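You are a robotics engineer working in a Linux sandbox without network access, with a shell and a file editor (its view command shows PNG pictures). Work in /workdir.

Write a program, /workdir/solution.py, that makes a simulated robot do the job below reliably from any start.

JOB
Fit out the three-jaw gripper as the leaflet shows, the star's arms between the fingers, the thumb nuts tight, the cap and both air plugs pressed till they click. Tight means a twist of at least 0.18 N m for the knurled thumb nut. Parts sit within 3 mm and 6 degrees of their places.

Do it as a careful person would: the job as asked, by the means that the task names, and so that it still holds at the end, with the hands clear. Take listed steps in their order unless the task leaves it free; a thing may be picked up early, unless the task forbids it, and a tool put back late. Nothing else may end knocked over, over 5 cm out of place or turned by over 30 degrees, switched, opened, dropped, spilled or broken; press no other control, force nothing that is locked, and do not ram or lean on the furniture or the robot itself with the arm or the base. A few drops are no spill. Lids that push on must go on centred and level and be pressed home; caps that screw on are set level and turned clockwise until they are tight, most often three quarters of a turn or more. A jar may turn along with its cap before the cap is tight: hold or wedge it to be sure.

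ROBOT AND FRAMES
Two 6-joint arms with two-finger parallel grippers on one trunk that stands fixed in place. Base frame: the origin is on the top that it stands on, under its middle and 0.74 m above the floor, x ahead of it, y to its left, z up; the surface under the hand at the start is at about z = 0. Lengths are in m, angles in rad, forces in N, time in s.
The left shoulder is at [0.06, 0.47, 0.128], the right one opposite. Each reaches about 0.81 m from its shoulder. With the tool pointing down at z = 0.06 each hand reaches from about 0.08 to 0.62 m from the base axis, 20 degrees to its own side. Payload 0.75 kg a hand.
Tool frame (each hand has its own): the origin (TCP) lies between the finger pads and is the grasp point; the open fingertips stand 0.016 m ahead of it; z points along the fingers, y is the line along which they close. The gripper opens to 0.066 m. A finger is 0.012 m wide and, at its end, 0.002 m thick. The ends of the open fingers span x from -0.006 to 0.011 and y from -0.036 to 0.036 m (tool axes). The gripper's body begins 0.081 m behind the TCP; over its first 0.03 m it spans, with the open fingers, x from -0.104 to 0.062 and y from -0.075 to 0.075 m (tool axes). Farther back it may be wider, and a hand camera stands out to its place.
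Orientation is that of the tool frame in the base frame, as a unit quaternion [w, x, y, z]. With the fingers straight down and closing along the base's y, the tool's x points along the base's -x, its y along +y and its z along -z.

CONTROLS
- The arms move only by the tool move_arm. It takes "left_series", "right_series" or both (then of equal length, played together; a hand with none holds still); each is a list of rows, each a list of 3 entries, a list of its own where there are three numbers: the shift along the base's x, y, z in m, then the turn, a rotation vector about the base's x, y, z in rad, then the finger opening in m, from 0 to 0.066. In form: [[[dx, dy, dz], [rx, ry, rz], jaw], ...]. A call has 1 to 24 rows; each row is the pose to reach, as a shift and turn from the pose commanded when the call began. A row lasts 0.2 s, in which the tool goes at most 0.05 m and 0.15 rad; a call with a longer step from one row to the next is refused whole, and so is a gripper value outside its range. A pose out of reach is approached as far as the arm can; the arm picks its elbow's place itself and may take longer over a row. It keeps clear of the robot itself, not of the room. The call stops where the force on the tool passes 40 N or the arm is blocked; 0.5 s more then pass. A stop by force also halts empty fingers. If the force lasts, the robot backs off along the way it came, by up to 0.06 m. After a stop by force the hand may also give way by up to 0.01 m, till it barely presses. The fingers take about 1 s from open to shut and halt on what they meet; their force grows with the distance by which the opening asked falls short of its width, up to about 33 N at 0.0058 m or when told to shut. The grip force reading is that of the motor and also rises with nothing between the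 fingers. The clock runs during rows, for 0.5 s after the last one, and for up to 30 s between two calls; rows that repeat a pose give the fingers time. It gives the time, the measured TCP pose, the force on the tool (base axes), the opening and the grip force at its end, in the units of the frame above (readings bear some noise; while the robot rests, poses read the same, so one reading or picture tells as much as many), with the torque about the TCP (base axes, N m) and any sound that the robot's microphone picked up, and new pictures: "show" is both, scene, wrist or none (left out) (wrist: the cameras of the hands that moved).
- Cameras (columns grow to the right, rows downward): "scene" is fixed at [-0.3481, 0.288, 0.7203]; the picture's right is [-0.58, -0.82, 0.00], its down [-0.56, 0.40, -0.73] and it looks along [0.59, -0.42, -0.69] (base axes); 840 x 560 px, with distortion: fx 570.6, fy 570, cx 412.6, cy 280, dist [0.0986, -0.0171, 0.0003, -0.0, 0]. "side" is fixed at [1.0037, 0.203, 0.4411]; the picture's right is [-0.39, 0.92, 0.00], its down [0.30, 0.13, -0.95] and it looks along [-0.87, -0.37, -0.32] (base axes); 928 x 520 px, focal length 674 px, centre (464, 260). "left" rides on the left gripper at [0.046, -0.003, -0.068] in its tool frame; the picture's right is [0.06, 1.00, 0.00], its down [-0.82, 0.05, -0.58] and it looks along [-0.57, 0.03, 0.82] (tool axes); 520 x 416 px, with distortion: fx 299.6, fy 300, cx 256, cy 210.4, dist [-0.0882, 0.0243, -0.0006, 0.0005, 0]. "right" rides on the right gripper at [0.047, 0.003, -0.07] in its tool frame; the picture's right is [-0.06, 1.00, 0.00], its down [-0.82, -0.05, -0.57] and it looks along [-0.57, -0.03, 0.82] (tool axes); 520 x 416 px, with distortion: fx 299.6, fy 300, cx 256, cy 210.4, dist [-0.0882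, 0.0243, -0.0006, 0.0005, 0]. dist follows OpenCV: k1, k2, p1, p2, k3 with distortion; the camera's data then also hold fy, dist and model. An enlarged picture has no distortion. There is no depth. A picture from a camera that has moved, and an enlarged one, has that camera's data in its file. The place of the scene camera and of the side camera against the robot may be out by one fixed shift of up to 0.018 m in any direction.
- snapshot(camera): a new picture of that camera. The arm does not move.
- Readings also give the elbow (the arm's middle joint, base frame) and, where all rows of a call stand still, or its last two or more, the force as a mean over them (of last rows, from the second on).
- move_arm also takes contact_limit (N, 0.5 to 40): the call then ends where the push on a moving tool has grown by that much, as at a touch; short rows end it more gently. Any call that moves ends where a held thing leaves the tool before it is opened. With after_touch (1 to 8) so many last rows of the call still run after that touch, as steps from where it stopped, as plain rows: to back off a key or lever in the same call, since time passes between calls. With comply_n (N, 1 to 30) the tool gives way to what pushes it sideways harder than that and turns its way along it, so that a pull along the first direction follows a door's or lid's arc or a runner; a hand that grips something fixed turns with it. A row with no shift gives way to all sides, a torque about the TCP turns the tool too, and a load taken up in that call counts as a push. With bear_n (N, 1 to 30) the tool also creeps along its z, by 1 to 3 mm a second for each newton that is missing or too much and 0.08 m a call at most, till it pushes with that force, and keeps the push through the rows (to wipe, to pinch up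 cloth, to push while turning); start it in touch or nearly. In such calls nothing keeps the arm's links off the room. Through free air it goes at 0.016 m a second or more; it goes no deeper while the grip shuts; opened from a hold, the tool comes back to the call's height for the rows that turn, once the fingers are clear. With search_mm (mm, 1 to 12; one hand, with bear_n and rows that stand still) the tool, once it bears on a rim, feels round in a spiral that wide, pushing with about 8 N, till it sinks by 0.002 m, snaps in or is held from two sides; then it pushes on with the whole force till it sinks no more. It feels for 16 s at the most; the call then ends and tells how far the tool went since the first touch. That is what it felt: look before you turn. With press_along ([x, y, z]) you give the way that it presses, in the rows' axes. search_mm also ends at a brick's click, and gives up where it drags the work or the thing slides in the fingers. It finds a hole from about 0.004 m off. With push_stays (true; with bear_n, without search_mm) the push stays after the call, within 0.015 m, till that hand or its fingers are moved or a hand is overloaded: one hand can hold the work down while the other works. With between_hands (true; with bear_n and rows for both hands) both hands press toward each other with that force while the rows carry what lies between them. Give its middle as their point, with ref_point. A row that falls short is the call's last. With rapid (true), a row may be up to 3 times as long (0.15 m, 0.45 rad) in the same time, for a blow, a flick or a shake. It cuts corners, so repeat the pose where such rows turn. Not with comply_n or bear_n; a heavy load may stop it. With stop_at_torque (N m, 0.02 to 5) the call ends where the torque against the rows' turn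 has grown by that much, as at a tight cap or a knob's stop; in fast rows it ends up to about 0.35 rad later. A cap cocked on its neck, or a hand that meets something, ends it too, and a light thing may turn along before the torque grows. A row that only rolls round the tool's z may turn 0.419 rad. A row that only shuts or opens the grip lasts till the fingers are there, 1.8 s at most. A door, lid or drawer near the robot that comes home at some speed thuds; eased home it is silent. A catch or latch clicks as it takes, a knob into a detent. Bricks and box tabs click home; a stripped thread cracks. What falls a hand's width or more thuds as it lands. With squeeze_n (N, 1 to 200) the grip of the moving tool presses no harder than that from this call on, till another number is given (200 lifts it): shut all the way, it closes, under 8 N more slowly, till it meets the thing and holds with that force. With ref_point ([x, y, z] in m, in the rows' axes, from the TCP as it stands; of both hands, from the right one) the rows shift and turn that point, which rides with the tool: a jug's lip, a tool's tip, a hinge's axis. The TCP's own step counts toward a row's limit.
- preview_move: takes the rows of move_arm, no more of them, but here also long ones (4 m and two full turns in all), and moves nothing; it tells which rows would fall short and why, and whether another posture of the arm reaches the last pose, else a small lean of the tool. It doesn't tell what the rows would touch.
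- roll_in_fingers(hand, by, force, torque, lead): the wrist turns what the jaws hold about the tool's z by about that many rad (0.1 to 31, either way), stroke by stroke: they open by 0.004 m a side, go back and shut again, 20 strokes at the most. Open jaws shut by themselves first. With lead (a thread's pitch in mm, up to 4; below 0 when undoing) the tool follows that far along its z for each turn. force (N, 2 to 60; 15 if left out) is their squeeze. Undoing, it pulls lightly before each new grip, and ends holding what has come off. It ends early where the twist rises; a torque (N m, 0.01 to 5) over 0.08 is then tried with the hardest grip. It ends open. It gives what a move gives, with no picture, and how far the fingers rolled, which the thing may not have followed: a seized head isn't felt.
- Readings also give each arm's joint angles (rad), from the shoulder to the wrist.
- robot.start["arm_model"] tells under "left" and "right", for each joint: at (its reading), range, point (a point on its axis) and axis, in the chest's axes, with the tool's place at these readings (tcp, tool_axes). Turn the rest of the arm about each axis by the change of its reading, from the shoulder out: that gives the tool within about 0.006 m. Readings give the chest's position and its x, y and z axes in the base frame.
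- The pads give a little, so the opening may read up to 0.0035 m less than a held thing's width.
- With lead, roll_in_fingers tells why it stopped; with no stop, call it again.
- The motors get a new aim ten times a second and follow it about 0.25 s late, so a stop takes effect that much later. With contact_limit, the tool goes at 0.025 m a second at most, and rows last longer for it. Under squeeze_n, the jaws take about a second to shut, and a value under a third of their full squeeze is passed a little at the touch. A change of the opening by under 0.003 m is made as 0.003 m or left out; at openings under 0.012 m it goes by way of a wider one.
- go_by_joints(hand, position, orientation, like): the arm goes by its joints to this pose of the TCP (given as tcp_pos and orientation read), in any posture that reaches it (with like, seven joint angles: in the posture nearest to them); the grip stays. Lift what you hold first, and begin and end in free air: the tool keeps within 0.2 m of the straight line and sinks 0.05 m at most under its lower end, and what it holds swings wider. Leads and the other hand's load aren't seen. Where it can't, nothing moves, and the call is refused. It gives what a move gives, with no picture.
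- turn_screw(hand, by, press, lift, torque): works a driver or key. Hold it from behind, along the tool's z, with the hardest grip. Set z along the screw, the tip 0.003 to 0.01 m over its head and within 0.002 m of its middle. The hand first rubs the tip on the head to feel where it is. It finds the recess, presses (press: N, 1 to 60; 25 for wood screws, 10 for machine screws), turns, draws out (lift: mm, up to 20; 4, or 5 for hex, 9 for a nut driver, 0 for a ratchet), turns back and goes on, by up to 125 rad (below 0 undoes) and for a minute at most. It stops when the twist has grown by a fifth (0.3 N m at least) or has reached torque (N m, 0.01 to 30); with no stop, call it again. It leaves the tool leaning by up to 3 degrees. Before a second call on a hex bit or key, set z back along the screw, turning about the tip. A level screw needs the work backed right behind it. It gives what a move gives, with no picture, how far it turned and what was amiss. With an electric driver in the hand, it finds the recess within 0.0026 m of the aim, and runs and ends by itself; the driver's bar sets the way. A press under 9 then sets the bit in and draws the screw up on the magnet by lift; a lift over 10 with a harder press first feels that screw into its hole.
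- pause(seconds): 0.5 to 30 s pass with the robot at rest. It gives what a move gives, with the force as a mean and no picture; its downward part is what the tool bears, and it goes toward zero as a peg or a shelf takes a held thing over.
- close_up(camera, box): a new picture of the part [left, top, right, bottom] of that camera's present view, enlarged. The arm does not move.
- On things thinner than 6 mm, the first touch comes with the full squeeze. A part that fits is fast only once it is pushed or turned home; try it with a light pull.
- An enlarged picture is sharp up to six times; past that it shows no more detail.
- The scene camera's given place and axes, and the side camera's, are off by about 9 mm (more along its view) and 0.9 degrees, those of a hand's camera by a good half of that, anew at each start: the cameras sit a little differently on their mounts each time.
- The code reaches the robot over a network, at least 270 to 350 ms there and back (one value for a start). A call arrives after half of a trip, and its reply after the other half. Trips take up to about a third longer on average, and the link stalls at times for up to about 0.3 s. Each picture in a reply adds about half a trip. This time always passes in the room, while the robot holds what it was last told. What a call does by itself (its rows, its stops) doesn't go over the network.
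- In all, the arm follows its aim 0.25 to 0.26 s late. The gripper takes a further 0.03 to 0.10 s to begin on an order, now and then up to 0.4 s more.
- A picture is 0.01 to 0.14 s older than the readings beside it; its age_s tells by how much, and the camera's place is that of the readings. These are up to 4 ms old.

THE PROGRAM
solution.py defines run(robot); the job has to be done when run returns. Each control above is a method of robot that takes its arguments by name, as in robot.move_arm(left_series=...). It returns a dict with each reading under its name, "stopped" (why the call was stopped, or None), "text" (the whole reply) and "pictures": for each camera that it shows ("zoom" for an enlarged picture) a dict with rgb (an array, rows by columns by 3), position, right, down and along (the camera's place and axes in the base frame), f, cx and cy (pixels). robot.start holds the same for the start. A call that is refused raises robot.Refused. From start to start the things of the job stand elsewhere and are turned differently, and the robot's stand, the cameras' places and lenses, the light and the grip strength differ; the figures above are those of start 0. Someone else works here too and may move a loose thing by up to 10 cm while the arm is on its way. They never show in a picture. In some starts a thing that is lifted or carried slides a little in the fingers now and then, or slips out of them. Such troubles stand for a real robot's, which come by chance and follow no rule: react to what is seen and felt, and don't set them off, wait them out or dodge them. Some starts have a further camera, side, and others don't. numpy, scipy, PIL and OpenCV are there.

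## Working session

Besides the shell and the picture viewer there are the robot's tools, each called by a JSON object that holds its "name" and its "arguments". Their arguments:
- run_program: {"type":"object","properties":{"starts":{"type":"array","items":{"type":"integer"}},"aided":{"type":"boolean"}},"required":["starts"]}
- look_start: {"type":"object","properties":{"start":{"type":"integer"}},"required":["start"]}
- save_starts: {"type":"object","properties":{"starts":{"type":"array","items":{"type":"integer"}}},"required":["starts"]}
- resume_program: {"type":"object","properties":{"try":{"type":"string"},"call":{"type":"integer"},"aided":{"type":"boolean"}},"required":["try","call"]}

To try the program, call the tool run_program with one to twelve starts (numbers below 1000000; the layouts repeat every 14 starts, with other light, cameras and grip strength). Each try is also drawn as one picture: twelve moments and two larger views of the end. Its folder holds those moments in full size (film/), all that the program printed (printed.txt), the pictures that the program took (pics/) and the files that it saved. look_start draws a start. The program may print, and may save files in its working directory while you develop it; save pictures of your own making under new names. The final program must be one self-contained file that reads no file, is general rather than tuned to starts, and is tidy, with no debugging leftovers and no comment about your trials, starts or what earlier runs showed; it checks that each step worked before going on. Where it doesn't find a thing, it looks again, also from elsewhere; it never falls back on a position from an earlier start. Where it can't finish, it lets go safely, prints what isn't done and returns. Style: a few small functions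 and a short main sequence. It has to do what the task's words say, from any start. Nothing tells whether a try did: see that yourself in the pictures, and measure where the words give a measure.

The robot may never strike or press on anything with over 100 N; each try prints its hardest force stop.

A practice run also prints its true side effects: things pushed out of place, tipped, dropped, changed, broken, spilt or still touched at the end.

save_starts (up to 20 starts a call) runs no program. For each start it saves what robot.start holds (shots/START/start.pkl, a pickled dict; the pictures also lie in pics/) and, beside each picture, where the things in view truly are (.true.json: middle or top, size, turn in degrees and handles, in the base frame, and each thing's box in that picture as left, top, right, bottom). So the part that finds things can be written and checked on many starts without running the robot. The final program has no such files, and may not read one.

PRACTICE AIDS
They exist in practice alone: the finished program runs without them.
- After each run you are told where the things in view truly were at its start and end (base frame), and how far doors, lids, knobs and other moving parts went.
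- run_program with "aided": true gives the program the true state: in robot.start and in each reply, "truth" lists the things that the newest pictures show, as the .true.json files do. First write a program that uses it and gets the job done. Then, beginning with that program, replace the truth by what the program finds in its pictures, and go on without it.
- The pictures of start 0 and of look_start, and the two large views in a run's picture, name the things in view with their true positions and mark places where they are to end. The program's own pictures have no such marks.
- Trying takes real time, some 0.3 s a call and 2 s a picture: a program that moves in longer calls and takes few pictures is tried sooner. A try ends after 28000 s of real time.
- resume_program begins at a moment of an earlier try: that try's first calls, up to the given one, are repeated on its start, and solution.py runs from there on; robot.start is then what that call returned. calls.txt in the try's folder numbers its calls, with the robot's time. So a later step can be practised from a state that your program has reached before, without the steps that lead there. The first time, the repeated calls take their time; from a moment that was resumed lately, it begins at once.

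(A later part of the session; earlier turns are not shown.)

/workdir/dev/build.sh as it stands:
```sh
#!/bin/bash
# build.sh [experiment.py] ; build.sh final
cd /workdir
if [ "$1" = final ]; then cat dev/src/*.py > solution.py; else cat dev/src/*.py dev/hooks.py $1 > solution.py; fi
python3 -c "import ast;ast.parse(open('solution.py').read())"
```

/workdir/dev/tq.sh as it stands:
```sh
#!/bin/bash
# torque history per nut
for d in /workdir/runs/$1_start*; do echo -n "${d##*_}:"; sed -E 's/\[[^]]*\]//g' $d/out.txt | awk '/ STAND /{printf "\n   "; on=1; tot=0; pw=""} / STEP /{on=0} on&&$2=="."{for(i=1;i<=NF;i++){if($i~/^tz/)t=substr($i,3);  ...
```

```bash
cd /workdir; grep -h CHECK runs/034_start*/out.txt; dev/tq.sh 034 | sed -E 's/( -?[0-9]\.[0-9]+){1,4} 0;/ ./g' | cut -c1-200
```

```text
500 CHECK [156.0, 150.0, 149.0] grip 33.2 [0.49 0.49 0.49 0.19 0.31 0.41 0.36 0.17]
675 CHECK [-83.0, -88.0, -90.0] grip 32.9 [0.39 0.31 0.24 0.22 0.4  0.47 0.36 0.12]
876 CHECK [141.0, 139.0, 137.0] grip 33.3 [0.12 0.2  0.36 0.55 0.16 0.05 0.27 0.54]
496 CHECK [-106.0, -107.0, -107.0] grip 27.2 [0.28 0.2  0.13 0.26 0.25 0.19 0.12 0.22]
669 CHECK [-155.0, -156.0, -157.0] grip 26.7 [0.16 0.28 0.32 0.27 0.19 0.27 0.39 0.42]
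846 CHECK [160.0, 159.0, 158.0] grip 26.7 [0.39 0.2  0.31 0.4  0.3  0.16 0.25 0.38]
509 CHECK [72.0, 68.0, 67.0] grip 32.1 [0.22 0.32 0.37 0.41 0.19 0.23 0.31 0.36]
794 CHECK [126.0, 126.0, 125.0] grip 32.2 [0.29 0.08 0.18 0.22 0.41 0.36 0.1  0.21]
934 CHECK [-162.0, -163.0, -163.0] grip 32.4 [0.12 0.06 0.19 0.37 0.22 0.11 0.26 0.41]
483 CHECK [126.0, 124.0, 124.0] grip 33.6 [0.41 0.27 0.19 0.12 0.41 0.33 0.23 0.09]
688 CHECK [123.0, 122.0, 122.0] grip 32.8 [0.44 0.39 0.28 0.19 0.41 0.36 0.38 0.2 ]
821 CHECK [-82.0, -87.0, -89.0] grip 32.6 [0.46 0.42 0.39 0.35 0.45 0.46 0.39 0.19]
520 CHECK [124.0, 123.0, 122.0] grip 33.3 [0.32 0.35 0.18 0.27 0.35 0.35 0.3  0.25]
708 CHECK [171.0, 168.0, 167.0] grip 33.3 [0.14 0.19 0.38 0.49 0.22 0.13 0.25 0.45]
900 CHECK [-113.0, -118.0, -119.0] grip 32.9 [0.39 0.36 0.3  0.18 0.34 0.42 0.27 0.21]
start76:
    S@3.6 . S@3.6 . S@3.6 .
    0.49 0.31 0.41
    S@6.0 . 0.20
    0.39 0.40
    S@3.6 . S@3.6 . S@3.6 . S@3.6 . S@3.6 . S@3.6 .
    0.12 0.55 0.16 0.27
start79:
    S@3.9 . S@3.9 . S@3.9 . S@3.9 . S@3.9 .
    0.28 0.25
    S@5.9 .
    0.16 0.39
    S@3.6 . S@3.6 . S@3.6 . S@3.6 .
    0.39 0.40 0.30 0.38
start80:
    S@3.8 . S@3.8 . S@3.8 . S@3.8 .
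    0.22 0.32 0.19
    S@6.1 . S@6.1 . S@6.1 . S@6.1 . S@6.1 .
    0.29 0.41
    S@3.9 .
    0.12 0.37 0.22 0.26
start82:
    S@3.6 . S@3.6 . S@3.6 . S@3.6 .
    0.41 0.41
    S@6.1 . S@6.1 . S@6.1 . S@6.1 . S@6.1 .
    0.44 0.41
    S@3.6 .
    0.46 0.45
start87:
    S@3.6 .
    0.32 0.35
    S@6.1 . S@6.1 . 0.14
    0.38 0.22 0.45
    S@3.6 .
    0.39 0.34
```

```bash
cd /workdir; sed -E 's/\[[^]]*\]//g' runs/034_start76/out.txt | awk '$1>=455 && $1<=500' | cut -c1-170
```

```text
455    . l 1 t898   F  tz-0.02 w-147 gap 25.2  
456    . l 1 t899   F  tz0.21 w-146 gap 25.2  
457    . l 1 t900   F  tz0.20 w-144 gap 25.2  
458    . l 1 t901   F  tz0.22 w-142 gap 25.2  
459    . l 1 t902   F  tz0.15 w-139 gap 24.8  
459 TIGHTEN 0.22
460    . l 1 t904   F  tz0.03 w-139 gap 37.1  
461    . l 1 t905   F  tz0.01 w-146 gap 37.1  
462    . l 1 t906   F  tz0.03 w-146 gap 25.2  
463    . l 20 t908   F  tz-0.20 w-127 gap 24.5 stopped in row 3 (left hand): the torque grew by the amount asked; the 
464    . l 1 t909   F  tz0.02 w-127 gap 37.4  
465    . l 1 t910   F  tz0.04 w-146 gap 37.4  
466    . l 1 t912   F  tz-0.02 w-147 gap 25.2  
467    . l 1 t913   F  tz0.30 w-146 gap 25.2  
468    . l 1 t914   F  tz0.31 w-144 gap 25.2  
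469    . l 1 t915   F  tz0.19 w-142 gap 25.2  
470    . l 1 t916   F  tz0.19 w-140 gap 25.2  
470 TIGHTEN 0.31
471    . l 1 t917   F  tz0.01 w-139 gap 42.8  
472    . l 8 t919   F  tz0.02 w-139 gap 42.8  
475    . l 24 t926   F  tz0.01 w-10 gap 37.1  
476    . l 6 t928   F  tz0.01 w13 gap 37.1  
477    . l 0 t929   F  tz0.02 w13 gap 37.1  
478 trim   
479    . l 3 t931   F  tz0.02 w14 gap 37.1  
480    . l 3 t933   F  tz0.00 w14 gap 37.1  
481    . l 2 t934   F  tz0.00 w14 gap 37.1  
482    . l 1 t935   F  tz0.01 w14 gap 37.1  
483    ?  left hand would fall short: row 16 (row 16: joint 6 at its end (1 is at the shoulder); short by 0.001 m and 0.279 rad; another posture of the arm reac
484 STAND left 
485    . l 1 t937   F  tz0.00 w-3 gap 37.1  
486    . l 1 t938   F  tz0.03 w-3 gap 24.5  
487    . l 1 t939   F  tz0.49 w-0 gap 24.5  
488    . l 1 t940   F  tz0.49 w5 gap 24.5  
489    . l 1 t942   F  tz0.49 w11 gap 24.8  
490    . l 1 t943   F  tz0.19 w17 gap 24.5  
491    . l 1 t944   F  tz0.02 w17 gap 37.4  
493    . l 1 t945   F  tz0.00 w-2 gap 37.4  
494    . l 1 t947   F  tz-0.01 w-3 gap 24.5  
495    . l 1 t948   F  tz0.31 w1 gap 24.5  
496    . l 1 t949   F  tz0.41 w5 gap 24.5  
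497    . l 1 t950   F  tz0.36 w11 gap 24.8  
498    . l 1 t951   F  tz0.17 w17 gap 24.5  
499    . l 1 t952   F  tz0.04 w18 gap 36.4  
500 CHECK  grip 33.2 
```

```bash
cd /workdir; cp -r dev/src dev/src_v8; dev/build.sh final; wc solution.py; sed -n 1,420p solution.py
```

```text
 1340  8189 61320 solution.py
"""Fits out the three-jaw gripper (here called the chuck, to tell it from the robot's hands).

Lengths are in mm. The world frame is the chuck's: its origin is on the table under the post, and
x points at the air ports. Things are found by fitting models of their edges to the hand cameras'
pictures, and each arm learns the error of its readings by looking at the chuck.
"""
import re
from contextlib import suppress
from functools import lru_cache

import cv2
import numpy as np
from numpy.linalg import inv, norm
from scipy.optimize import least_squares
from scipy.spatial import ConvexHull
from scipy.spatial.transform import Rotation


class Failed(Exception):
    """A step did not work."""


# ---------------------------------------------------------------- poses and shapes

def pose(at=(0, 0, 0), turn=(0, 0, 0)):
    """The 4 x 4 pose with this place and rotation vector."""
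    T = np.eye(4)
    T[:3, :3], T[:3, 3] = cv2.Rodrigues(np.array(turn, float))[0], at
    return T


def placed(at=(0, 0, 0), yaw=0, pitch=0):
    """The pose at a place, turned about z and then about its own y, in degrees."""
    return pose(at, (0, 0, np.radians(yaw))) @ pose(turn=(0, np.radians(pitch), 0))


def framed(at, axes):
    """The pose at a place in m with these three axes."""
    u, _, v = np.linalg.svd(np.transpose(axes))
    T = pose(np.multiply(at, 1000))
    T[:3, :3] = u @ v
    return T


def apply(T, points):
    return np.asarray(points, float) @ T[:3, :3].T + T[:3, 3]


def unit(vectors):
    return vectors / (norm(vectors, axis=-1, keepdims=True) + 1e-9)


def rotvec(T):
    return Rotation.from_matrix(T[:3, :3]).as_rotvec()


def twist(T, origin):
    """The shift and the rotation vector that lead from one pose to another."""
    return np.r_[T[:3, 3] - origin[:3, 3], rotvec(T @ inv(origin))]


def angle(T, origin):
    return np.degrees(norm(twist(T, origin)[3:]))


def raised(T, height):
    return pose((0, 0, height)) @ T


def heading(vector):
    return np.degrees(np.arctan2(vector[1], vector[0]))


def lean(T):
    """How many degrees the z axis of a pose is off the vertical."""
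    return np.degrees(np.arccos(np.clip(T[2, 2], -1, 1)))


def line(a, b, n):
    """n samples of a straight edge, each a point and a direction."""
    a, step = np.array(a, float), np.subtract(b, a)
    return np.c_[a + np.outer((np.arange(n) + .5) / n, step), np.tile(step / norm(step), (n, 1))]


def circle(x, y, z, r, n):
    a = np.arange(n) * 2 * np.pi / n
    return np.c_[x + r * np.cos(a), y + r * np.sin(a), z + 0 * a, -np.sin(a), np.cos(a), 0 * a]


class Solid:
    """A convex body with sampled edges. Without corners it is edges only and hides nothing."""

    def __init__(self, corners=(), edges=(), barrel=None):
        self.corners, self.edges, self.barrel = np.reshape(corners, (-1, 3)), list(edges), barrel
        self.planes = np.array([[0, 0, 0, 1e3]])
        if len(corners):
            self.planes = np.unique(ConvexHull(corners).equations.round(6), axis=0)

    def seen_from(self, eye):
        """Its edges, with the outline of a round side as seen from a point."""
        if not self.barrel:
            return self.edges
        x, y, r, z0, z1, n = self.barrel
        away = eye[:2] - (x, y)
        sides = np.radians(heading(away)) + np.arccos(r / max(norm(away), r)) * np.array([1, -1])
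        sides = zip(x + r * np.cos(sides), y + r * np.sin(sides))
        return self.edges + [line((*at, z0), (*at, z1), n) for at in sides]

    def outside(self, points):
        """How far each point lies outside each face."""
        return points @ self.planes[:, :3].T + self.planes[:, 3]

    def hides(self, points, eye):
        a, b = self.outside(points) + .08, self.outside(eye) + .08
        t = a / (a - b + 1e-12)
        return np.where(b <= a, t, 0).max(1) < np.minimum(np.where(b > a, t, 1).min(1), 1)


def box(x0, x1, y, z0, z1, yaw=0, n=(24, 14, 6)):
    c = apply(placed(yaw=yaw), [(a, b, z) for a in (x0, x1) for b in (-y, y) for z in (z0, z1)])
    return Solid(c, [line(c[i], c[i + k], m) for k, m in zip((4, 2, 1), n)
                     for i in range(8) if not i & k])


def rod(r, z0, z1, out=0, yaw=0, n=48):
    x, y, _ = apply(placed(yaw=yaw), (out, 0, 0))
    corners = np.concatenate([circle(x, y, z, r, 20)[:, :3] for z in (z0, z1)])
    return Solid(corners, [circle(x, y, z, r, n) for z in (z0, z1)], (x, y, r, z0, z1, n // 3))


class Tube(Solid):
    """An open round wall with rounded rims, which is how a wound spring looks."""

    def __init__(self, r, wire, z0, z1):
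        hull = rod(r + wire, z0, z1)
        super().__init__(hull.corners, barrel=hull.barrel)
        self.r, self.wire, self.ends = r, wire, (z0, z1)

    def seen_from(self, eye):
        at, along = np.hsplit(np.concatenate([circle(0, 0, z, self.r, 30) for z in self.ends]), 2)
        aside = self.wire * unit(np.cross(along, at - eye))
        return super().seen_from(eye) + [np.c_[at + aside, along], np.c_[at - aside, along]]

    def hides(self, points, eye):
        rays = (eye - points) / (norm((eye - points)[:, :2], axis=1, keepdims=True) + 1e-9)
        nearest = -(rays * points)[:, :2].sum(1)
        chord = np.sqrt(np.maximum(nearest ** 2 + self.r ** 2 - norm(points[:, :2], axis=1) ** 2, 0))
        crossings = np.array([nearest - chord, nearest + chord])
        z = points[:, 2] + crossings * rays[:, 2]
        return ((chord > 0) & (crossings > 0) & (z > self.ends[0]) & (z < self.ends[1])).any(0)


def ring(r, z, out=0, yaw=0, n=48):
    x, y, _ = apply(placed(yaw=yaw), (out, 0, 0))
    return Solid(edges=[circle(x, y, z, r, n)])


def hidden(model, points, eye):
    return np.any([solid.hides(points, eye) for solid in model], axis=0)


def edges(model, eye):
    return np.concatenate([edge for solid in model for edge in solid.seen_from(eye)])


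def cloud(model):
    return edges(model, np.array([0, 0, 1e3]))[:, :3]


def seen_edges(model, T, covers=()):
    """The edges that a camera sees of a model at T, behind (model, pose) pairs that may cover it."""
    found = edges(model, inv(T)[:3, 3])
    for cover, at in [(model, T), *covers]:
        found = found[~hidden(cover, apply(inv(at) @ T, found[:, :3]), inv(at)[:3, 3])]
    return found


# ---------------------------------------------------------------- the things of the job

JAWS, PORTS = (60, 180, 300), (-14.74, 14.74)
STUD, PORT = 69, 78.6
CHUCK = [box(-85, 85, 85, 0, 10, n=(20, 20, 1)), box(50, 89, 34, 44.6, 74.8),
         rod(61.5, 37.6, 81.4, n=120), ring(60.5, 82.4, n=120),
         rod(5, 82.4, 113.8, n=24), rod(3.5, 113.8, 122, n=24)]
for jaw in JAWS:
    CHUCK += [box(26.7, 82.6, 12.35, 68.3, 90, jaw, (36, 20, 6)),
              rod(3, 90, 112, STUD, jaw, 18), rod(2.9, 90, 100.7, 50, jaw, 12),
              ring(3.6, 82.7, 50, jaw + 46, 12), ring(3.6, 82.7, 50, jaw + 74, 12)]
for port in PORTS:
    CHUCK += [ring(8.55, 74.8, PORT, port, 32), ring(3.95, 74.8, PORT, port, 24)]


@lru_cache
def fingers(gap):
    """The hand's two fingers in its tool frame, with the edges that its camera sees."""
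    both = []
    for side in (1, -1):
        c = np.array([(x, side * (gap / 2 - .1 + y), 16 - back) for back in (0, 25, 70)
                      for x in (8.5 + .173 * back, -1.5 - .356 * back)
                      for y in (.1 * back, 1.6 + .504 * back)])
        both.append(Solid(c, [line(c[0], c[2], 20), line(c[0], c[1], 6),
                              line(c[2], c[6], 30), line(c[1], c[5], 30)]))
    return both


HAND = [box(-34, 34, 75, -111, -81), box(30, 60, 13, -95, -64), box(-104, 34, 26, -200, -84)]
PAD = np.array([3.5, 0, 11])        # the point of the tool that is brought to a part's pinch
TIP = np.array([3.5, 0, 16])        # the middle of the fingers' ends
TRUNK = [rod(48, 0, 50, -15), box(-50, 15, 32, 50, 105),
         Solid(np.r_[circle(-20, 0, 100, 20, 12), circle(-125, 0, 480, 20, 12)][:, :3],
               [line(p[:3], p[:3] + (-105, 0, 380), 50) for p in circle(-20, 0, 100, 20, 12)])]


def down(at, yaw, pitch=0):
    """The pose of a tool that points down, with its camera looking along the heading yaw."""
    return placed(at, yaw, 180 + pitch)


class Part:
    """A kind of part. Its frame has its origin under the hole or stem that it is fitted by.

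    turns: how many turns about its z leave it alike
    pinches: the places where fingertips can take it, each with the tool's heading and the width
    rests: the ways in which it can lie on the table, as (roll, pitch) in degrees, upright first
    entry: the height of its origin as it first meets the chuck
    clicks: whether it is pressed home till it clicks
    """

    def __init__(self, name, colours, model, turns, pinches, rests, entry, clicks=False):
        self.name, self.colours, self.model = name, colours.split(), model
        self.rests, self.entry, self.clicks = rests, entry, clicks
        self.twins = [placed(yaw=yaw) for yaw in range(0, 360, 360 // turns)]
        self.grips = [(down(at, yaw, pitch) @ pose(-PAD), width)
                      for at, yaw, width in pinches for pitch in range(-180, 180, 10)]
        self.leanings = [(0, pitch) for pitch in (35, 55, 110, 130, 150)        # ways of lying propped up
                         if turns > 3 and pitch < rests[-1][1]]
        self.points = cloud(model)
        self.middle = self.points.mean(0)
        self.size = 2 * norm(self.points - self.middle, axis=1).max()

    def lowest(self, T):
        return apply(T, self.points)[:, 2].min()

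    def lying(self, rest, yaw):
        """Its pose as it rests on the table with its middle over the origin."""
        T = placed(yaw=yaw) @ pose(turn=np.radians([*rest, 0])) @ pose(-self.middle)
        return raised(T, -self.lowest(T))


SPRING = Part("spring", "green", [Tube(8.35, 1.1, 1.4, 16.6)],
              24, [((0, 0, 9.5), 0, 19)], [(0, 0), (0, 90)], 123)
STAR = Part("star", "yellow",
            [rod(14, 0, 12), ring(6, 12)] + [box(10, 47.4, 6.2, .5, 11.5, jaw + 60) for jaw in JAWS],
            3, [((26, 0, 8), yaw, 13) for yaw in (0, 180)], [(0, 0)], 123)
CAP = Part("cap", "red", [rod(9, 0, 12.1), ring(7, 14.1), ring(3.8, 0, n=24)],
           24, [((0, 0, 8), 0, 18)], [(0, 0), (0, 90), (0, 180)], 123, clicks=True)
FINGER = Part("finger", "black",
              [box(-38.8, 11.9, 10.95, 0, 11.9), box(-37.4, -27.4, 10.9, 11.9, 29.8),
               box(-38.9, -37.4, 9, 13.8, 28.8, n=(1, 14, 6)),
               *[ring(3.6, z, out, n=24) for z in (0, 11.9) for out in (0, -19)]],
              1, [((-12, 0, 8), yaw, 22) for yaw in (0, 180)],
              [(0, 0), (0, -90), (90, 0), (-90, 0), (0, -110), (0, 155)], 113)
FINGER.grips += [(down((-33, 0, 22), yaw, pitch) @ pose(-PAD), 11.5)    # for one that lies on its side
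                 for yaw in (90, 270) for pitch in (-50, -40, 40, 50)]
NUT = Part("nut", "steel gleam",
           [rod(7.4, 0, 19.2, n=24), rod(13.1, 19.2, 29.1, n=24), ring(12, 30), ring(3.27, 30, n=24)],
           24, [((0, 0, 24), 0, 26)], [(0, 0), (0, 90), (0, 74), (0, 180)], 113)
PLUG = Part("plug", "cyan", [rod(4, 0, 16, n=24), rod(8, 16, 19), rod(6.9, 19, 31, n=24), rod(8, 31, 34)],
            24, [((0, 0, 26), 0, 15)], [(0, 0), (0, 90), (0, 180)], 74.8, clicks=True)

for kind, length in ((CAP, 14), (NUT, 30), (PLUG, 34)):     # end to end, for one that is hemmed in
    kind.grips.append((pose((0, 0, length / 2), (np.pi / 2, 0, 0)) @ down((0, 0, 0), 0) @ pose(-PAD), length))
for kind, stem in ((NUT, 14), (PLUG, 8)):                   # by the stem, for one that stands on its head
    kind.grips += [(down((0, 0, 6), 0, pitch) @ pose(-PAD), stem) for pitch in (-150, -130, 130, 150)]

THREAD = 6      # how far a nut is screwed down, at 1 mm a turn
STEPS = [(SPRING, pose((0, 0, 82.4))), (STAR, pose((0, 0, 100.4))), (CAP, pose((0, 0, 112.4))),
         *[(FINGER, placed(yaw=jaw) @ pose((STUD, 0, 90))) for jaw in JAWS],
         *[(NUT, placed(yaw=jaw) @ pose((STUD, 0, 102 + THREAD))) for jaw in JAWS],
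         *[(PLUG, placed(yaw=port) @ pose((PORT, 0, 58.8))) for port in PORTS]]


# ---------------------------------------------------------------- pictures

TABLE = np.array([.8, .76, .64])    # the colour that the table is given before colours are told apart
COLOURS = {"table": ((20, .1, .42), (75, .38, 9)), "blue": ((210.5, .3, .15), (245, 2, 9)),
           "green": ((75, .28, .1), (165, 2, 9)), "yellow": ((25, .29, .5), (80, 2, 9)),
           "red": ((-30, .38, .2), (18, 2, 9)), "cyan": ((165, .25, .2), (210.5, 2, 9)),
           "black": ((-30, 0, 0), (330, .5, .42)), "steel": ((-30, 0, 0), (330, .3, 9)),
           "gleam": ((-30, 0, .5), (330, .1, 9))}       # least and most hue, saturation and value


def grown(mask, pixels):
    return cv2.dilate(mask.astype(np.uint8), np.ones((2 * pixels + 1,) * 2)) > 0


def share(mask, area):
    return (mask & area).sum() / (area.sum() + 1)


def blobs(mask):
    """The connected pieces of a mask that are more than specks, the largest first."""
    _, labels, stats, _ = cv2.connectedComponentsWithStats(mask.astype(np.uint8))
    return [labels == k for k in np.argsort(-stats[:, -1]) if k and stats[k, -1] > 11]


class Picture:
    """A picture with its camera's data and colour gradients."""

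    def __init__(self, data):
        self.rgb, self.size = data["rgb"], np.array(data["rgb"].shape[1::-1])
        self.focal = np.array([data["f"], data.get("fy", data["f"])])
        self.centre = np.array([data["cx"], data["cy"]])
        self.dist = np.array(data.get("dist", np.zeros(5)), float)
        self.read = framed(data["position"], [data["right"], data["down"], data["along"]])
        soft = cv2.GaussianBlur(16 * np.sqrt(self.rgb.astype(np.float32) + 6), (0, 0), .9)
        self.slopes = [cv2.Sobel(soft, -1, dx, 1 - dx, scale=1 / 8) for dx in (1, 0)]
        self.noise = np.median(norm(self.slopes[0], axis=2))

    def project(self, points):
        q = points[..., :2] / np.maximum(points[..., 2:], 1)
        k1, k2, p1, p2, _ = self.dist
        r = (q * q).sum(-1, keepdims=True)
        q = q * (1 + r * (k1 + r * k2) + 2 * (q @ [p2, p1])[..., None]) + r * [p2, p1]
        return q * self.focal + self.centre

    def ground(self, camera, height):
        """For each pixel, the point of the world that it shows at a height, and its area there."""
        q = (np.stack(np.meshgrid(*map(np.arange, self.size)), -1) - self.centre) / self.focal
        q = cv2.undistortPoints(q.reshape(-1, 1, 2), np.eye(3), self.dist).reshape(q.shape)
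        rays = np.dstack([q, np.ones(q.shape[:2])]) @ camera[:3, :3].T
        depth = (camera[2, 3] - height) / np.maximum(-rays[..., 2], .01)
        return camera[:3, 3] + depth[..., None] * rays, depth ** 2 / self.focal.prod()

    def outline(self, bodies, view):
        """The mask of the pixels that (model, pose) pairs cover, with the world seen as view."""
        mask = np.zeros(self.size[::-1], np.uint8)
        for model, T in bodies:
            for solid in model:
                points = apply(view @ T, cloud([solid]))
                points = points[points[:, 2] > .4 * norm(points, axis=1)]
                if len(points):
                    cv2.fillConvexPoly(mask, cv2.convexHull(self.project(points).astype(np.int32)), 1)
        return grown(mask, 3)

    def colours(self, table):
        """The masks of COLOURS, and of all that is neither table nor blue, given the table's colour."""
        glare = table > 250     # what is overexposed on the table is made up from the blue
        rgb = self.rgb / np.maximum(table, glare * TABLE * table[2] / TABLE[2])
        rgb = np.maximum(rgb, glare * (self.rgb > 250).cumprod(-1) * rgb[..., 2:])
        hsv = cv2.cvtColor(cv2.GaussianBlur(np.float32(rgb * TABLE), (0, 0), .7), cv2.COLOR_RGB2HSV)
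        hsv[..., 0] = (hsv[..., 0] + 30) % 360 - 30
        masks = {name: ((hsv >= low) & (hsv < high)).all(-1) for name, (low, high) in COLOURS.items()}
        other = ~grown(masks["table"] | masks["blue"], 1)
        return {**masks, "other": other, "steel": masks["steel"] & other, "gleam": grown(masks["gleam"], 6)}

    def shows(self, pixels):
        return ((pixels > 3) & (pixels < self.size - 4)).all(-1)

    def trace(self, T, samples):
        """The pixels of edge samples, and the edges' normals there."""
        at = self.project(apply(T, samples[:, :3]))
        along = self.project(apply(T, samples[:, :3] + .1 * samples[:, 3:])) - at
        return at, unit(along[:, ::-1] * [1, -1])

    def contrast(self, gx, gy, nx, ny):
        """The gradient along a normal, and from 0 to 1 how clearly it is an edge across it."""
        across = norm(gx * nx + gy * ny, axis=-1)
        clear = np.maximum(across - 1.5 * norm(gx * ny - gy * nx, axis=-1) - self.noise, 0)
        return across, clear / (clear + 3 * self.noise + 2)

    def peaks(self, at, normal, reach):
        """The offsets and strengths of the picture's edges along each normal."""
        t = np.arange(-reach - 1, reach + 2.)
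        grid = (at[:, None] + t[:, None] * normal[:, None]).astype(np.float32)
        g, strength = self.contrast(*(cv2.remap(s, grid, None, cv2.INTER_LINEAR) for s in self.slopes),
                                    *normal.T[:, :, None, None])
        a, b, c = g[:, :-2], g[:, 1:-1], g[:, 2:]
        offset = t[1:-1] + np.clip((c - a) / np.maximum(2 * (2 * b - a - c), 1e-6), -1, 1)
        return offset, strength[:, 1:-1] * ((b > a) & (b >= c))


def fit(picture, model, guess, doubt, reach, covers=(), axes=None):
    """Moves a model from a guessed pose onto the picture's edges, from up to reach mm away.

    Poses are in the camera's frame. doubt is the guess's, in mm and degrees, along the given axes
    or the model's own. Gives the pose and, from 0 to 1, how well its edges are matched in the
    direction where that is worst.
    """
    axes = np.kron(np.eye(2), (inv(guess) @ (guess if axes is None else axes))[:3, :3])
    T, prior = guess, axes / np.r_[doubt[:3], np.radians(doubt[3:])] ** 2 @ axes.T
    for spread in np.geomspace(max(reach * picture.focal[0] / norm(T[:3, 3]) / 2, 1.5), .7, 6):
        samples = seen_edges(model, T, covers)
        samples = samples[picture.shows(picture.trace(T, samples)[0])]
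        if len(samples) < 12:
            return guess, 0.
        at, normal = picture.trace(T, samples)
        offset, strength = picture.peaks(at, normal, int(2.5 * spread + 2))

        def shift(moved):
            return ((picture.project(apply(moved, samples[:, :3])) - at) * normal).sum(1)

        for _ in range(4):
            now = shift(T)
            J = np.stack([(shift(T @ pose(d[:3], d[3:])) - now) / 1e-4 for d in np.eye(6) * 1e-4], 1)
            miss = offset - now[:, None]
            pull = strength * np.exp(-.5 * (miss / spread) ** 2)
            weight = 1 / (pull.sum(1) + .25) / (4 * spread ** 2)
            strayed = inv(guess) @ T
            d = np.linalg.solve(J.T * (weight * pull.sum(1)) @ J + prior,
                                J.T @ (weight * (pull * miss).sum(1))
                                - prior @ np.r_[strayed[:3, 3], rotvec(strayed)])
            T = T @ pose(d[:3], d[3:])
    matched = (strength * (abs(miss) < 1.2)).max(1)
    return T, np.linalg.eigvals(inv(normal.T @ normal + np.eye(2)) @ (normal.T * matched) @ normal).real.min()


def search(picture, model, guesses, shifts, blur, keep=4):
    """The best of the guessed poses, each moved by its best shift (camera's axes), by edge match."""
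    width = max(blur * picture.focal[0] / norm(guesses[0][:3, 3]), 1.5)
```

```bash
cd /workdir; cat dev/src/40_calib.py dev/src/50_bench.py
```

```text
# ---------------------------------------------------------------- calibration

def find_fingertips(arm):
    """Sets the camera's place on the tool by where it sees the open fingers."""
    guesses, fits = [raised(inv(arm.read_eye), depth) for depth in range(-30, 31, 3)], []
    for swing in (25, 45, 5):
        arm.travel(arm.around(swing, 230, 200, 15))
        picture, model = arm.look(apply(arm.tool, (3, 0, 16)), 100), fingers(arm.gap)
        fits += [fit(picture, model, T, (6, 6, 6, .15, .15, .15), 2)
                 for T in search(picture, model, guesses, grid(np.eye(4), 16, 1), .8)]
        if best(fits)[1] > .75:
            break
    if best(fits)[1] < .5:
        raise Failed(f"the {arm.side} camera does not show the fingertips")
    arm.eye = inv(best(fits)[0])


def find_chuck(arm, span, yaws):
    """The chuck's pose in the camera's frame from a rough idea of it, or None."""
    picture, guess = arm.look(), inv(arm.camera)
    found = search(picture, CHUCK, [guess @ placed(yaw=yaw) for yaw in yaws], grid(guess, span, 4), 2.5)
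    T, _ = best(fit(picture, CHUCK, T, (30, 30, 15, 5, 5, 5), 10, arm.covers()) for T in found)
    T, match = best(fit(picture, CHUCK, T @ placed(yaw=yaw), (30, 30, 15, 5, 5, 5), 3, arm.covers())
                    for yaw in (0, 120, 240))
    return (T, picture) if match > .4 else None


def adjust(arm, sightings, eye):
    """Fits the base's place, the joints' offsets and the camera's mount to sightings of the chuck."""
    def unpack(x):
        base = pose(x[:3], (0, 0, x[3]))
        return base, np.r_[0, x[4:9]], pose(np.add(x[9:12], (0, 0, 16)), x[12:]) @ pose((0, 0, -16)) @ eye

    def misses(x):
        base, offsets, mount = unpack(x)
        found = [[x[2] / 1.5], x[4:9] / (.015, .015, .06, .06, .03), x[9:12] / .4, x[12:] / .008]
        for joints, read, chuck in sightings:
            T = base @ arm.error(joints, offsets) @ read @ mount @ chuck
            found += [(apply(T, (0, 0, 90)) - (0, 0, 90)) / .25, rotvec(T) / .003]
        return np.concatenate(found)

    joints, read, chuck = sightings[0]
    rough = inv(read @ eye @ chuck)
    start = np.r_[rough[:2, 3], 0, np.radians(heading(rough[:, 0])), np.zeros(11)]
    solution = least_squares(misses, start, x_scale="jac", loss="soft_l1", f_scale=2).x
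    arm.base, arm.offsets, arm.eye = unpack(solution)
    arm.mean_base = arm.base


def calibrate(arm, other):
    """Finds the chuck and learns the arm's errors from views of it in several postures."""
    arm.reset()
    find_fingertips(arm)
    eye, sightings = arm.eye, []
    for swing, out in ((85, 310), (70, 340), (75, 400), (55, 370)):
        arm.base = arm.mean_base = pose((-150, 0, 0)) if other is None else other.base
        arm.travel(arm.around(swing, out, 280, 10))
        seen = find_chuck(arm, *((120, range(-180, 180, 6)) if other is None else (60, (-6, 0, 6))))
        if seen:
            break
    else:
        raise Failed("the chuck was not found")
    for view in ((0, 40, 200, 0), (70, 45, 170, 0), (-50, 50, 190, 0), (0, 130, 210, -25), None):
        if seen:
            sightings.append((arm.joints, seen[1].read @ inv(arm.read_eye), seen[0]))
            adjust(arm, sightings, eye)
        if view:
            turn, back, height, pitch = view
            yaw = arm.outward((0, 0)) + turn * np.sign(arm.pivots[1, 1])
            arm.travel(placed((20, 0, 0), yaw) @ down((-back + 30, 0, height), 0, pitch))
            seen = find_chuck(arm, 16, (-3, 0, 3))
    if len(sightings) < 4:
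        raise Failed(f"the {arm.side} arm could not be calibrated")


# ---------------------------------------------------------------- finding the parts

NEAR, FAR = np.array([-225, -560]), np.array([345, 560])    # the table in front of the leaflet
CELLS = np.moveaxis(np.mgrid[NEAR[0]:FAR[0]:4, NEAR[1]:FAR[1]:4, 6:7][..., 0], 0, -1).astype(float)
VIEWS = [[(80, 230), (50, 230), (65, 140)], [(65, 360), (100, 300), (30, 360), (110, 150), (10, 170)]]


class Thing:
    """A part that lies somewhere."""

    def __init__(self, part, T):
        self.part, self.pose = part, T
        self.middle, self.body = apply(T, part.middle), (part.model, T)


class Bench:
    """What is known of the table, and which arm works over it."""

    def __init__(self, arms):
        self.arms, self.arm = arms, arms[-1]
        left, right = (arm.shoulder for arm in arms)
        middle = np.mean([arm.pivots[1] for arm in arms], 0)
        self.base = placed((left + right) / 2, heading(left - right) - 90) @ pose(-middle)
        self.loose, self.fitted = [], []
        self.vain = []                                      # poses at which a hand failed to grip
        self.ground = np.full(CELLS.shape[:2], np.nan)      # how high each cell seems to be covered

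    @property
    def clicked(self):
        return any(arm.clicked for arm in self.arms)

    def use(self, arm):
        if arm is not self.arm:
            self.arm.park()
        self.arm, arm.base = arm, arm.mean_base
        return arm

    def fixtures(self):
        return [(CHUCK, np.eye(4)), (TRUNK, self.base)] + [thing.body for thing in self.fitted]

    def loose_ones(self, part):
        return [thing for thing in self.loose if thing.part is part]

    def missing(self, part):
        known = [thing.part for thing in self.loose + self.fitted]
        return [kind for kind, _ in STEPS].count(part) > known.count(part)


def likeliest(arm, picture, part, tries, reach, bodies, axes):
    """Fits a part from several (guess, doubt, favour) tries, with poses in the camera's frame.

    Gives the likeliest pose in the world, how well its edges match, and from 0 to 1 how much more
    of the part's colour lies within its outline than round it.
    """
    masks, hand = picture.colours(arm.table), picture.outline(arm.covers(), np.eye(4))
    masks, covers, found = [masks[name] & ~hand for name in part.colours], arm.covers(bodies), []
    for guess, doubt, favour in tries:
        T, match = fit(picture, part.model, guess, doubt, reach, covers, axes)
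        body = picture.outline([(part.model, T)], np.eye(4))
        border = grown(body, int(4 * picture.focal[0] / norm(T[:3, 3]))) & ~body
        colour = max(0, *(share(mask, body) - share(mask, border) for mask in masks))
        T = arm.camera @ T
        likely = favour * match * (colour + .4) ** 2 / (1 + (min(part.lowest(T), 0) / 10) ** 2)
        found.append(((T, match, colour), likely))
    return best(found)[0]


def recognise(bench, part, at, floor, expected=None):
    """The part near a point, from a close-up, whichever way it lies on a floor that high, or None."""
    arm, tries = bench.arm, []
    picture, view = arm.look(at, part.size + 40), inv(arm.camera)
    level, leaning = (8, 8, 8, .03, .03, 8), (8, 8, 8, 15, 15, 8)
    for rests, favour in ((part.rests[:1], 1.1), (part.rests[1:], .9), (part.leanings, None)):
        guesses = [view @ pose((at[0], at[1], floor)) @ part.lying(rest, yaw) for rest in rests
                   for yaw in range(0, 360 // (1 if rest[1] % 180 else len(part.twins)), 10)]
        found = search(picture, part.model, guesses, grid(view, 24, 2), 2, 3) if rests else []
        tries += [(T, level, favour) for T in found if favour] + [(T, leaning, .75) for T in found]
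    if expected is not None:
        for T in search(picture, part.model, [view @ expected], grid(view, 14, 1), 1):
            tries += [(T, level, 1.15), (T, leaning, .8)]
    T, match, colour = likeliest(arm, picture, part, tries, 5, bench.fixtures(), view)
    if match < .2 or match * (colour + .3 * (expected is not None)) < .17:
        return None
    ray = T[:3, 3] - arm.camera[:3, 3]
    return Thing(part, pose(ray / ray[2] * max(-part.lowest(T), 0)) @ T)


def scan(bench):
    """Takes a wide picture, looks closely at what may be missing parts, and maps the ground."""
    arm = bench.arm
    picture, view = arm.look(), inv(arm.camera)
    spots, areas = picture.ground(arm.camera, 18)
    table = ((spots[..., :2] > NEAR) & (spots[..., :2] < FAR)).all(-1) & (areas < 3)
    free = table & ~picture.outline(bench.fixtures(), view)
    shades = picture.rgb[free]
    arm.table = np.median(shades[shades[:, 1] > np.percentile(shades[:, 1], 90) / 2], 0)
    masks = picture.colours(arm.table)
    rim = grown(np.pad(~np.ones(picture.size[::-1] - 2, bool), 1, constant_values=True), 1)
    for blob in blobs(masks["black"] & ~picture.outline(bench.fixtures(), view)):
        if (blob & rim).any():
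            rim = rim | grown(blob, 2)
    rim |= picture.outline(arm.covers(), np.eye(4))
    free &= ~picture.outline([thing.body for thing in bench.loose], view)
    for part in (STAR, SPRING, CAP, PLUG, FINGER, NUT):
        for blob in blobs(grown(masks[part.colours[0]], 1) & free & ~rim)[:8]:
            while bench.missing(part) and .04 < areas[blob & free].sum() / part.size ** 2 < 3:
                if (grown(blob, 1) & rim).any():
                    break
                thing = recognise(bench, part, spots[blob & free].mean(0), 6)
                if not thing or any(norm(thing.middle - other.middle) < 12 for other in bench.loose):
                    break
                bench.loose.append(thing)
                free &= ~picture.outline([thing.body], view)
    heights = np.where(masks["table"], 0, np.where(masks["other"], 20, 9)).astype(np.float32)
    heights[~free | rim] = np.nan
    cells = apply(view, CELLS)
    seen = cv2.remap(heights, picture.project(cells).astype(np.float32), None, cv2.INTER_NEAREST,
                     borderValue=np.nan)
    np.copyto(bench.ground, seen, where=np.isfinite(seen) & (cells[..., 2] > 0))


def survey(bench, wanted):
    """Looks over the table, from more and more places, until there is a part of the wanted kind."""
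    for views in VIEWS:
        for arm in sorted(bench.arms, key=lambda arm: arm is not bench.arm):
            for swing, out in views:
                if bench.loose_ones(wanted) and (views is not VIEWS[0] or bench.fitted):
                    return
                bench.use(arm).jaw = OPEN
                arm.travel(arm.around(swing, out, 305))
                scan(bench)
```

```bash
cd /workdir; cat dev/src/60_plan.py dev/src/70_work.py
```

```text
# ---------------------------------------------------------------- planning

def obstacles(bench, skip=None):
    """Points that the hand must not meet, points that it had better keep away from, and vain poses."""
    covered = bench.ground > 0
    hard = [apply(T, cloud(model)) for model, T in bench.fixtures()]
    soft = [apply(thing.pose, thing.part.points) for thing in bench.loose if thing is not skip]
    ground = np.c_[CELLS[covered][:, :2], bench.ground[covered]]
    return np.concatenate(hard), np.concatenate([ground, *soft]), bench.vain


def room(solids, tool, points):
    """How far the solids of a hand stay from these points, up to 30 mm."""
    local = apply(inv(tool), points)
    local = local[(abs(local) < (135, 105, 230)).all(1) & (local[:, 2] < 46)]
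    return min(solid.outside(local).max(1).min(initial=30) for solid in solids)


def effort(arm, tool, width, hard, soft, vain):
    """What speaks against holding something that wide at a pose: infinite where it cannot be done."""
    tilt, solids = 180 - lean(tool), fingers(width + 10) + HAND
    corners = apply(tool, np.concatenate([solid.corners for solid in solids]))
    tried = any(norm(T[:3, 3] - tool[:3, 3]) < 12 and angle(T, tool) < 25 for T in vain)
    if tilt > 52 or corners[:, 2].min() < .5 or tried:
        return np.inf
    clear = room(solids, tool, hard)
    joints = arm.solve(tool) if clear > 1 else None
    if joints is None or arm.solve(raised(tool, 70)) is None:
        return np.inf
    crowded = min(clear, room(solids, tool, soft))
    leaflet = max(0, (NEAR[0] + 30 - corners[:, 2] / 2 - corners[:, 0]).max())
    reach = norm(apply(tool, (0, 0, -200)) - arm.shoulder)
    return ((tilt / 20) ** 2 + abs(joints[5]) * .7 + (reach / 540) ** 12 + (200 / reach) ** 6
            + 30 / (max(crowded, 0) + 2) + 3 * max(-crowded, 0) + leaflet / 8)


def choices(arm, places, grip, width):
    """The (pose, obstacles, thing) places at which a grip can be held, each after its effort, best first."""
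    rated = [(effort(arm, T @ grip, width, *around), T, thing) for T, around, thing in places]
    return sorted((one for one in rated if one[0] < np.inf), key=lambda one: one[0])


def plan(bench, things, targets):
    """The best way to bring one of some like things to one of the targets, or None.

    Gives the arm, the grip, its width, the thing, the pose by which it is taken and the target.
    """
    part, ways = things[0].part, []
    sources = [(thing.pose @ twin, around, thing) for thing in things
               for around in [obstacles(bench, thing)] for twin in part.twins]
    around = obstacles(bench)
    for arm in bench.arms:
        for grip, width in part.grips:
            takes = choices(arm, sources, grip, width)
            puts = takes and choices(arm, [(T, around, None) for T in targets], grip, width)
            ways.append((arm, grip, width, takes, puts))
    for _ in range(40):
        ways = [way for way in ways if way[3] and way[4]]
        if not ways:
            break
        arm, grip, width, takes, puts = min(ways, key=lambda way: way[3][0][0] + way[4][0][0])
        refused = next((some for some in (puts, takes) if not bench.use(arm).allows(some[0][1] @ grip)), None)
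        if refused is None:
            return arm, grip, width, takes[0][2], takes[0][1], puts[0][1]
        del refused[0]
    return None


def free_places(bench, part, rest):
    """Poses in which a part can be put down on bare table, as near to both arms as may be."""
    bare = np.pad(bench.ground == 0, 1).astype(np.uint8)
    bare = 4 * cv2.distanceTransform(bare, cv2.DIST_L2, 3)[1:-1, 1:-1]
    spots, places = CELLS[bare > part.size / 2 + 18] * (1, 1, 0), []
    for thing in bench.loose:
        spots = spots[norm(spots - thing.middle, axis=1) > (part.size + thing.part.size) / 2 + 25]
    for _ in range(4):
        if not len(spots):
            break
        spot = spots[np.max([norm(spots - arm.shoulder, axis=1) for arm in bench.arms], 0).argmin()]
        places += [pose(spot) @ part.lying(rest, yaw) @ twin for yaw in range(0, 360, 20)
                   for twin in part.twins[::6 if rest[1] % 180 else 24]]
        spots = spots[norm(spots - spot, axis=1) > 80]
    return places


# ---------------------------------------------------------------- handling

def sight(arm, part, guesses, span, doubt, bodies=(), axes=None):
    """A part's pose in the world from a close-up and rough poses, with its match in edges and colour."""
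    picture, view = arm.look(apply(guesses[0], part.middle), part.size + 2 * span), inv(arm.camera)
    axes, guesses = view if axes is None else view @ axes, [view @ T for T in guesses]
    tries = [(T, doubt, 1) for T in search(picture, part.model, guesses, grid(axes, span, 1), .8)]
    return likeliest(arm, picture, part, [(guesses[0], doubt, 1.4), *tries], 2.5, bodies, axes)


def inspect(arm):
    """Finds how the held part sits in the fingers."""
    part, held = arm.held
    if arm.gap < 5:
        raise Failed(f"the {part.name} slipped out")
    guesses = [arm.tool @ placed(PAD, 0, pitch) @ pose(-PAD) @ held for pitch in (0, -12, 12, -25, 25)]
    T, match, _ = sight(arm, part, guesses, 5, (2, 1, 2, 2, 5, 2), axes=arm.tool)
    if match > .25:
        arm.held = part, inv(arm.tool) @ T


def trim(bench, at):
    """Makes the world agree with the chuck as the hand sees it now near a point."""
    arm = bench.arm
    picture = arm.look(at, 110)
    others = bench.fixtures()[2:] + [(part.model, arm.tool @ T) for part, T in filter(None, [arm.held])]
    T, match = fit(picture, CHUCK, inv(arm.camera), (3, 3, 3, .3, .3, .3), 3, arm.covers(others))
    if match > .3:
        arm.base = inv(arm.camera @ T) @ arm.base


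def pick(bench, arm, grip, width, thing, T):
    """Takes a thing that was last seen at T."""
    part = thing.part
    bench.use(arm).jaw = width + 16
    arm.travel(T @ grip @ pose((0, 0, -55)))
    bench.loose.remove(thing)
    seen = recognise(bench, part, thing.middle, part.lowest(T), T)
    if seen is None:
        raise Failed(f"the {part.name} is no longer there")
    now = min((seen.pose @ twin for twin in part.twins), key=lambda now: angle(now, T))
    if angle(now, T) > 15 or norm(seen.middle - thing.middle) > 15:
        bench.loose.append(seen)
        return False
    tool = now @ grip
    bench.vain.append(tool)
    arm.close_in(tool)
    if arm.tool[2, 3] > tool[2, 3] + 3.5:
        raise Failed(f"the fingers met something beside the {part.name}")
    arm.ease()
    arm.grip(0)
    if not -4.5 < arm.gap - width < 3.5:
        raise Failed(f"the fingers did not close well on the {part.name}")
    bench.vain.clear()
    arm.held = part, inv(arm.tool) @ now
    arm.rise(40)
    inspect(arm)
    return True


def let_go(arm):
    """Opens the fingers a little and leaves upward."""
    arm.ease()
    arm.held = None
    arm.grip(min(arm.gap + 18, OPEN))
    arm.rise(45)


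def set_down(bench, target):
    """Puts the held part on the table."""
    arm = bench.arm
    part, tool = arm.held[0], target @ inv(arm.held[1])
    arm.travel(raised(tool, 25))
    inspect(arm)
    tool = target @ inv(arm.held[1])
    arm.move(raised(tool, 6), step=6)
    arm.settle(raised(tool, -2), 1.5)
    bench.loose.append(Thing(part, arm.tool @ arm.held[1]))
    let_go(arm)


def steer(arm, goal, sink, slack):
    """A step down that also draws the held part to within slack of the upright line through its goal."""
    T = arm.tool @ arm.held[1]
    miss = twist(goal, T)
    shift = .6 * miss[:2] * max(1 - slack / (norm(miss[:2]) + 1e-6), 0)
    arm.move(pose(T[:3, 3] + (*shift, -sink), .6 * miss[3:]) @ pose(-T[:3, 3]) @ arm.tool)


def lower(arm, goal):
    """Brings the held part down into its place. Tells whether it got there."""
    part, waits = arm.held[0], 0
    for _ in range(50):
        at = (arm.tool @ arm.held[1])[:3, 3]
        over, home = at[2] - part.entry, at[2] < goal[2, 3] + (5 if part.clicks else 2.5)
        if arm.clicked or arm.push > (8 if home else TOUCH):
            return arm.clicked or home
        if arm.gap < 5 or at[2] < goal[2, 3] - 7:       # it has slipped out or given way in the fingers
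            break
        wait = 0 < over < 5 and norm(at[:2] - goal[:2, 3]) > .6 and waits < 8
        waits += wait
        steer(arm, goal, .3 if wait else 5 if over > 10 else 2.5 if over > -3 else 3.5, .6 * (over < -3))
    return False


def insert(bench, goal):
    """Fits the held part to the chuck, and lets go of it."""
    arm, part = bench.arm, bench.arm.held[0]
    arm.travel(raised(goal, part.entry + 38 - goal[2, 3]) @ inv(arm.held[1]))
    arm.move(raised(goal, part.entry + 22 - goal[2, 3]) @ inv(arm.held[1]))
    for aside in (0, 0, 0, 1, -1) * 2:
        inspect(arm)
        trim(bench, (*goal[:2, 3], part.entry))
        if lower(arm, pose(arm.tool[:3, 0] * (aside, aside, 0)) @ goal):
            if part.clicks:
                arm.press(33)
            return let_go(arm)
        arm.ease()
        arm.rise(part.entry + 18 - (arm.tool @ arm.held[1])[2, 3])
    raise Failed(f"the {part.name} does not go in")


def seated(bench, part, goal, travel=0):
    """Looks whether a part sits at its goal, or up to travel mm lower. Sitting badly, it is loose."""
    guesses = [raised(goal, -drop) for drop in range(0, travel + 1, 3)]
    T, match, colour = sight(bench.arm, part, guesses, 4, (3, 3, 4, 3, 3, 5), bench.fixtures())
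    there = match > .42 or match > .2 and colour > .25
    bench.loose = [thing for thing in bench.loose if norm(thing.pose[:3, 3] - goal[:3, 3]) > 18]
    turned = lean(T) if len(part.twins) > 3 else min(angle(T @ twin, goal) for twin in part.twins)
    askew = match > .4 and (norm(T[:2, 3] - goal[:2, 3]) > 3.5 or T[2, 3] > goal[2, 3] + 3.5 or turned > 5)
    if there and askew and not bench.clicked:
        bench.loose.append(Thing(part, T))
        return False
    return there or bench.clicked


def overlook(bench):
    """Takes the hand to where its camera sees the whole chuck."""
    arm = bench.arm
    arm.jaw = OPEN
    arm.travel(placed((20, 0, 0), arm.outward((0, 0))) @ down((-10, 0, 215), 0))
    arm.reset()
    trim(bench, (0, 0, 90))


def free_hand(bench):
    """After a failure: puts down what the hand holds, and forgets what may have been disturbed."""
    arm = bench.arm
    if arm.held and arm.gap > 5 and not arm.clicked:
        part, held = arm.held
        for rest in part.rests:
            places = [(T, obstacles(bench), None) for T in free_places(bench, part, rest)]
            for _, target, _ in choices(arm, places, inv(held), round(arm.gap))[:1]:
                return set_down(bench, target)
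    arm.held = None
    if arm.tool[2, 3] < TRAVEL - 30:
        let_go(arm)


def bring(bench, part, goal):
    """One go at a step: fits a part, or moves it to where that can be done. Tells whether it is fitted."""
    if not bench.loose_ones(part):
        survey(bench, part)
    things = bench.loose_ones(part)
    if not things:
        raise Failed(f"no {part.name} was found")
    way = plan(bench, things, [goal @ twin for twin in part.twins])
    if way:
        if not pick(bench, *way[:-1]):
            return False
        insert(bench, way[-1])
        if not seated(bench, part, goal):
            raise Failed(f"the {part.name} does not sit well")
        return True
    for rest in part.rests:
        way = plan(bench, things, free_places(bench, part, rest))
        if way:
            if pick(bench, *way[:-1]):
                set_down(bench, way[-1])
            return False
    bench.loose = [thing for thing in bench.loose if thing not in things]
    bench.vain.clear()
    raise Failed(f"no hand can take the {part.name}")
```

```bash
cd /workdir; sed -n 420,450p solution.py; python3 -m pyflakes solution.py 2>&1 | head; grep -n -i -E "open\(|truth|pickle|debug|TODO|start [0-9]|trial" solution.py; awk 'length>110' solution.py | wc -l; md5sum solution.py; cp solution.py dev/final_v8.py
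```

```text
    width = max(blur * picture.focal[0] / norm(guesses[0][:3, 3]), 1.5)
    disc = cv2.getStructuringElement(cv2.MORPH_ELLIPSE, (2 * int(width) + 1,) * 2)
    maps = np.array([cv2.GaussianBlur(cv2.dilate(picture.contrast(*picture.slopes, *n)[1], disc),
                                      (0, 0), width / 2)
                     for n in circle(0, 0, 0, 1, 16)[:8, :2].tolist()])
    maps -= .5 * maps.mean(0)
    found = []
    for T in guesses:
        samples = seen_edges(model, T)
        samples = samples[::len(samples) // 200 + 1]
        way = np.rint(heading(picture.trace(T, samples)[1].T) / 22.5).astype(int) % 8
        at = picture.project(apply(T, samples[:, :3]) + shifts[:, None])
        shown = picture.shows(at)
        at = np.rint(at * shown[..., None]).astype(int)
        match = (maps[way, at[..., 1], at[..., 0]] * shown).mean(1)
        found.append((match.max(), pose(shifts[match.argmax()]) @ T))
    return [T for _, T in sorted(found, key=lambda one: -one[0])[:keep]]


def grid(T, span, step):
    """Shifts that cover a square in the xy plane of a pose."""
    side = np.arange(-span, span + 1e-6, step)
    return np.array([(x, y, 0) for x in side for y in side]) @ T[:3, :3].T


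def best(fits):
    return max(fits, key=lambda one: one[1])


# ---------------------------------------------------------------- arms

python3.13: No module named pyflakes
1325:    bench, todo = None, list(STEPS)
1332:        while todo:
1333:            do_step(bench, *todo[0])
1334:            del todo[0]
1336:        print(f"Stopped: {failure}. Not fitted: {', '.join(part.name for part, _ in todo)}.")
0
478c145fb57b28233ec7a2f3f666c5b9  solution.py
```

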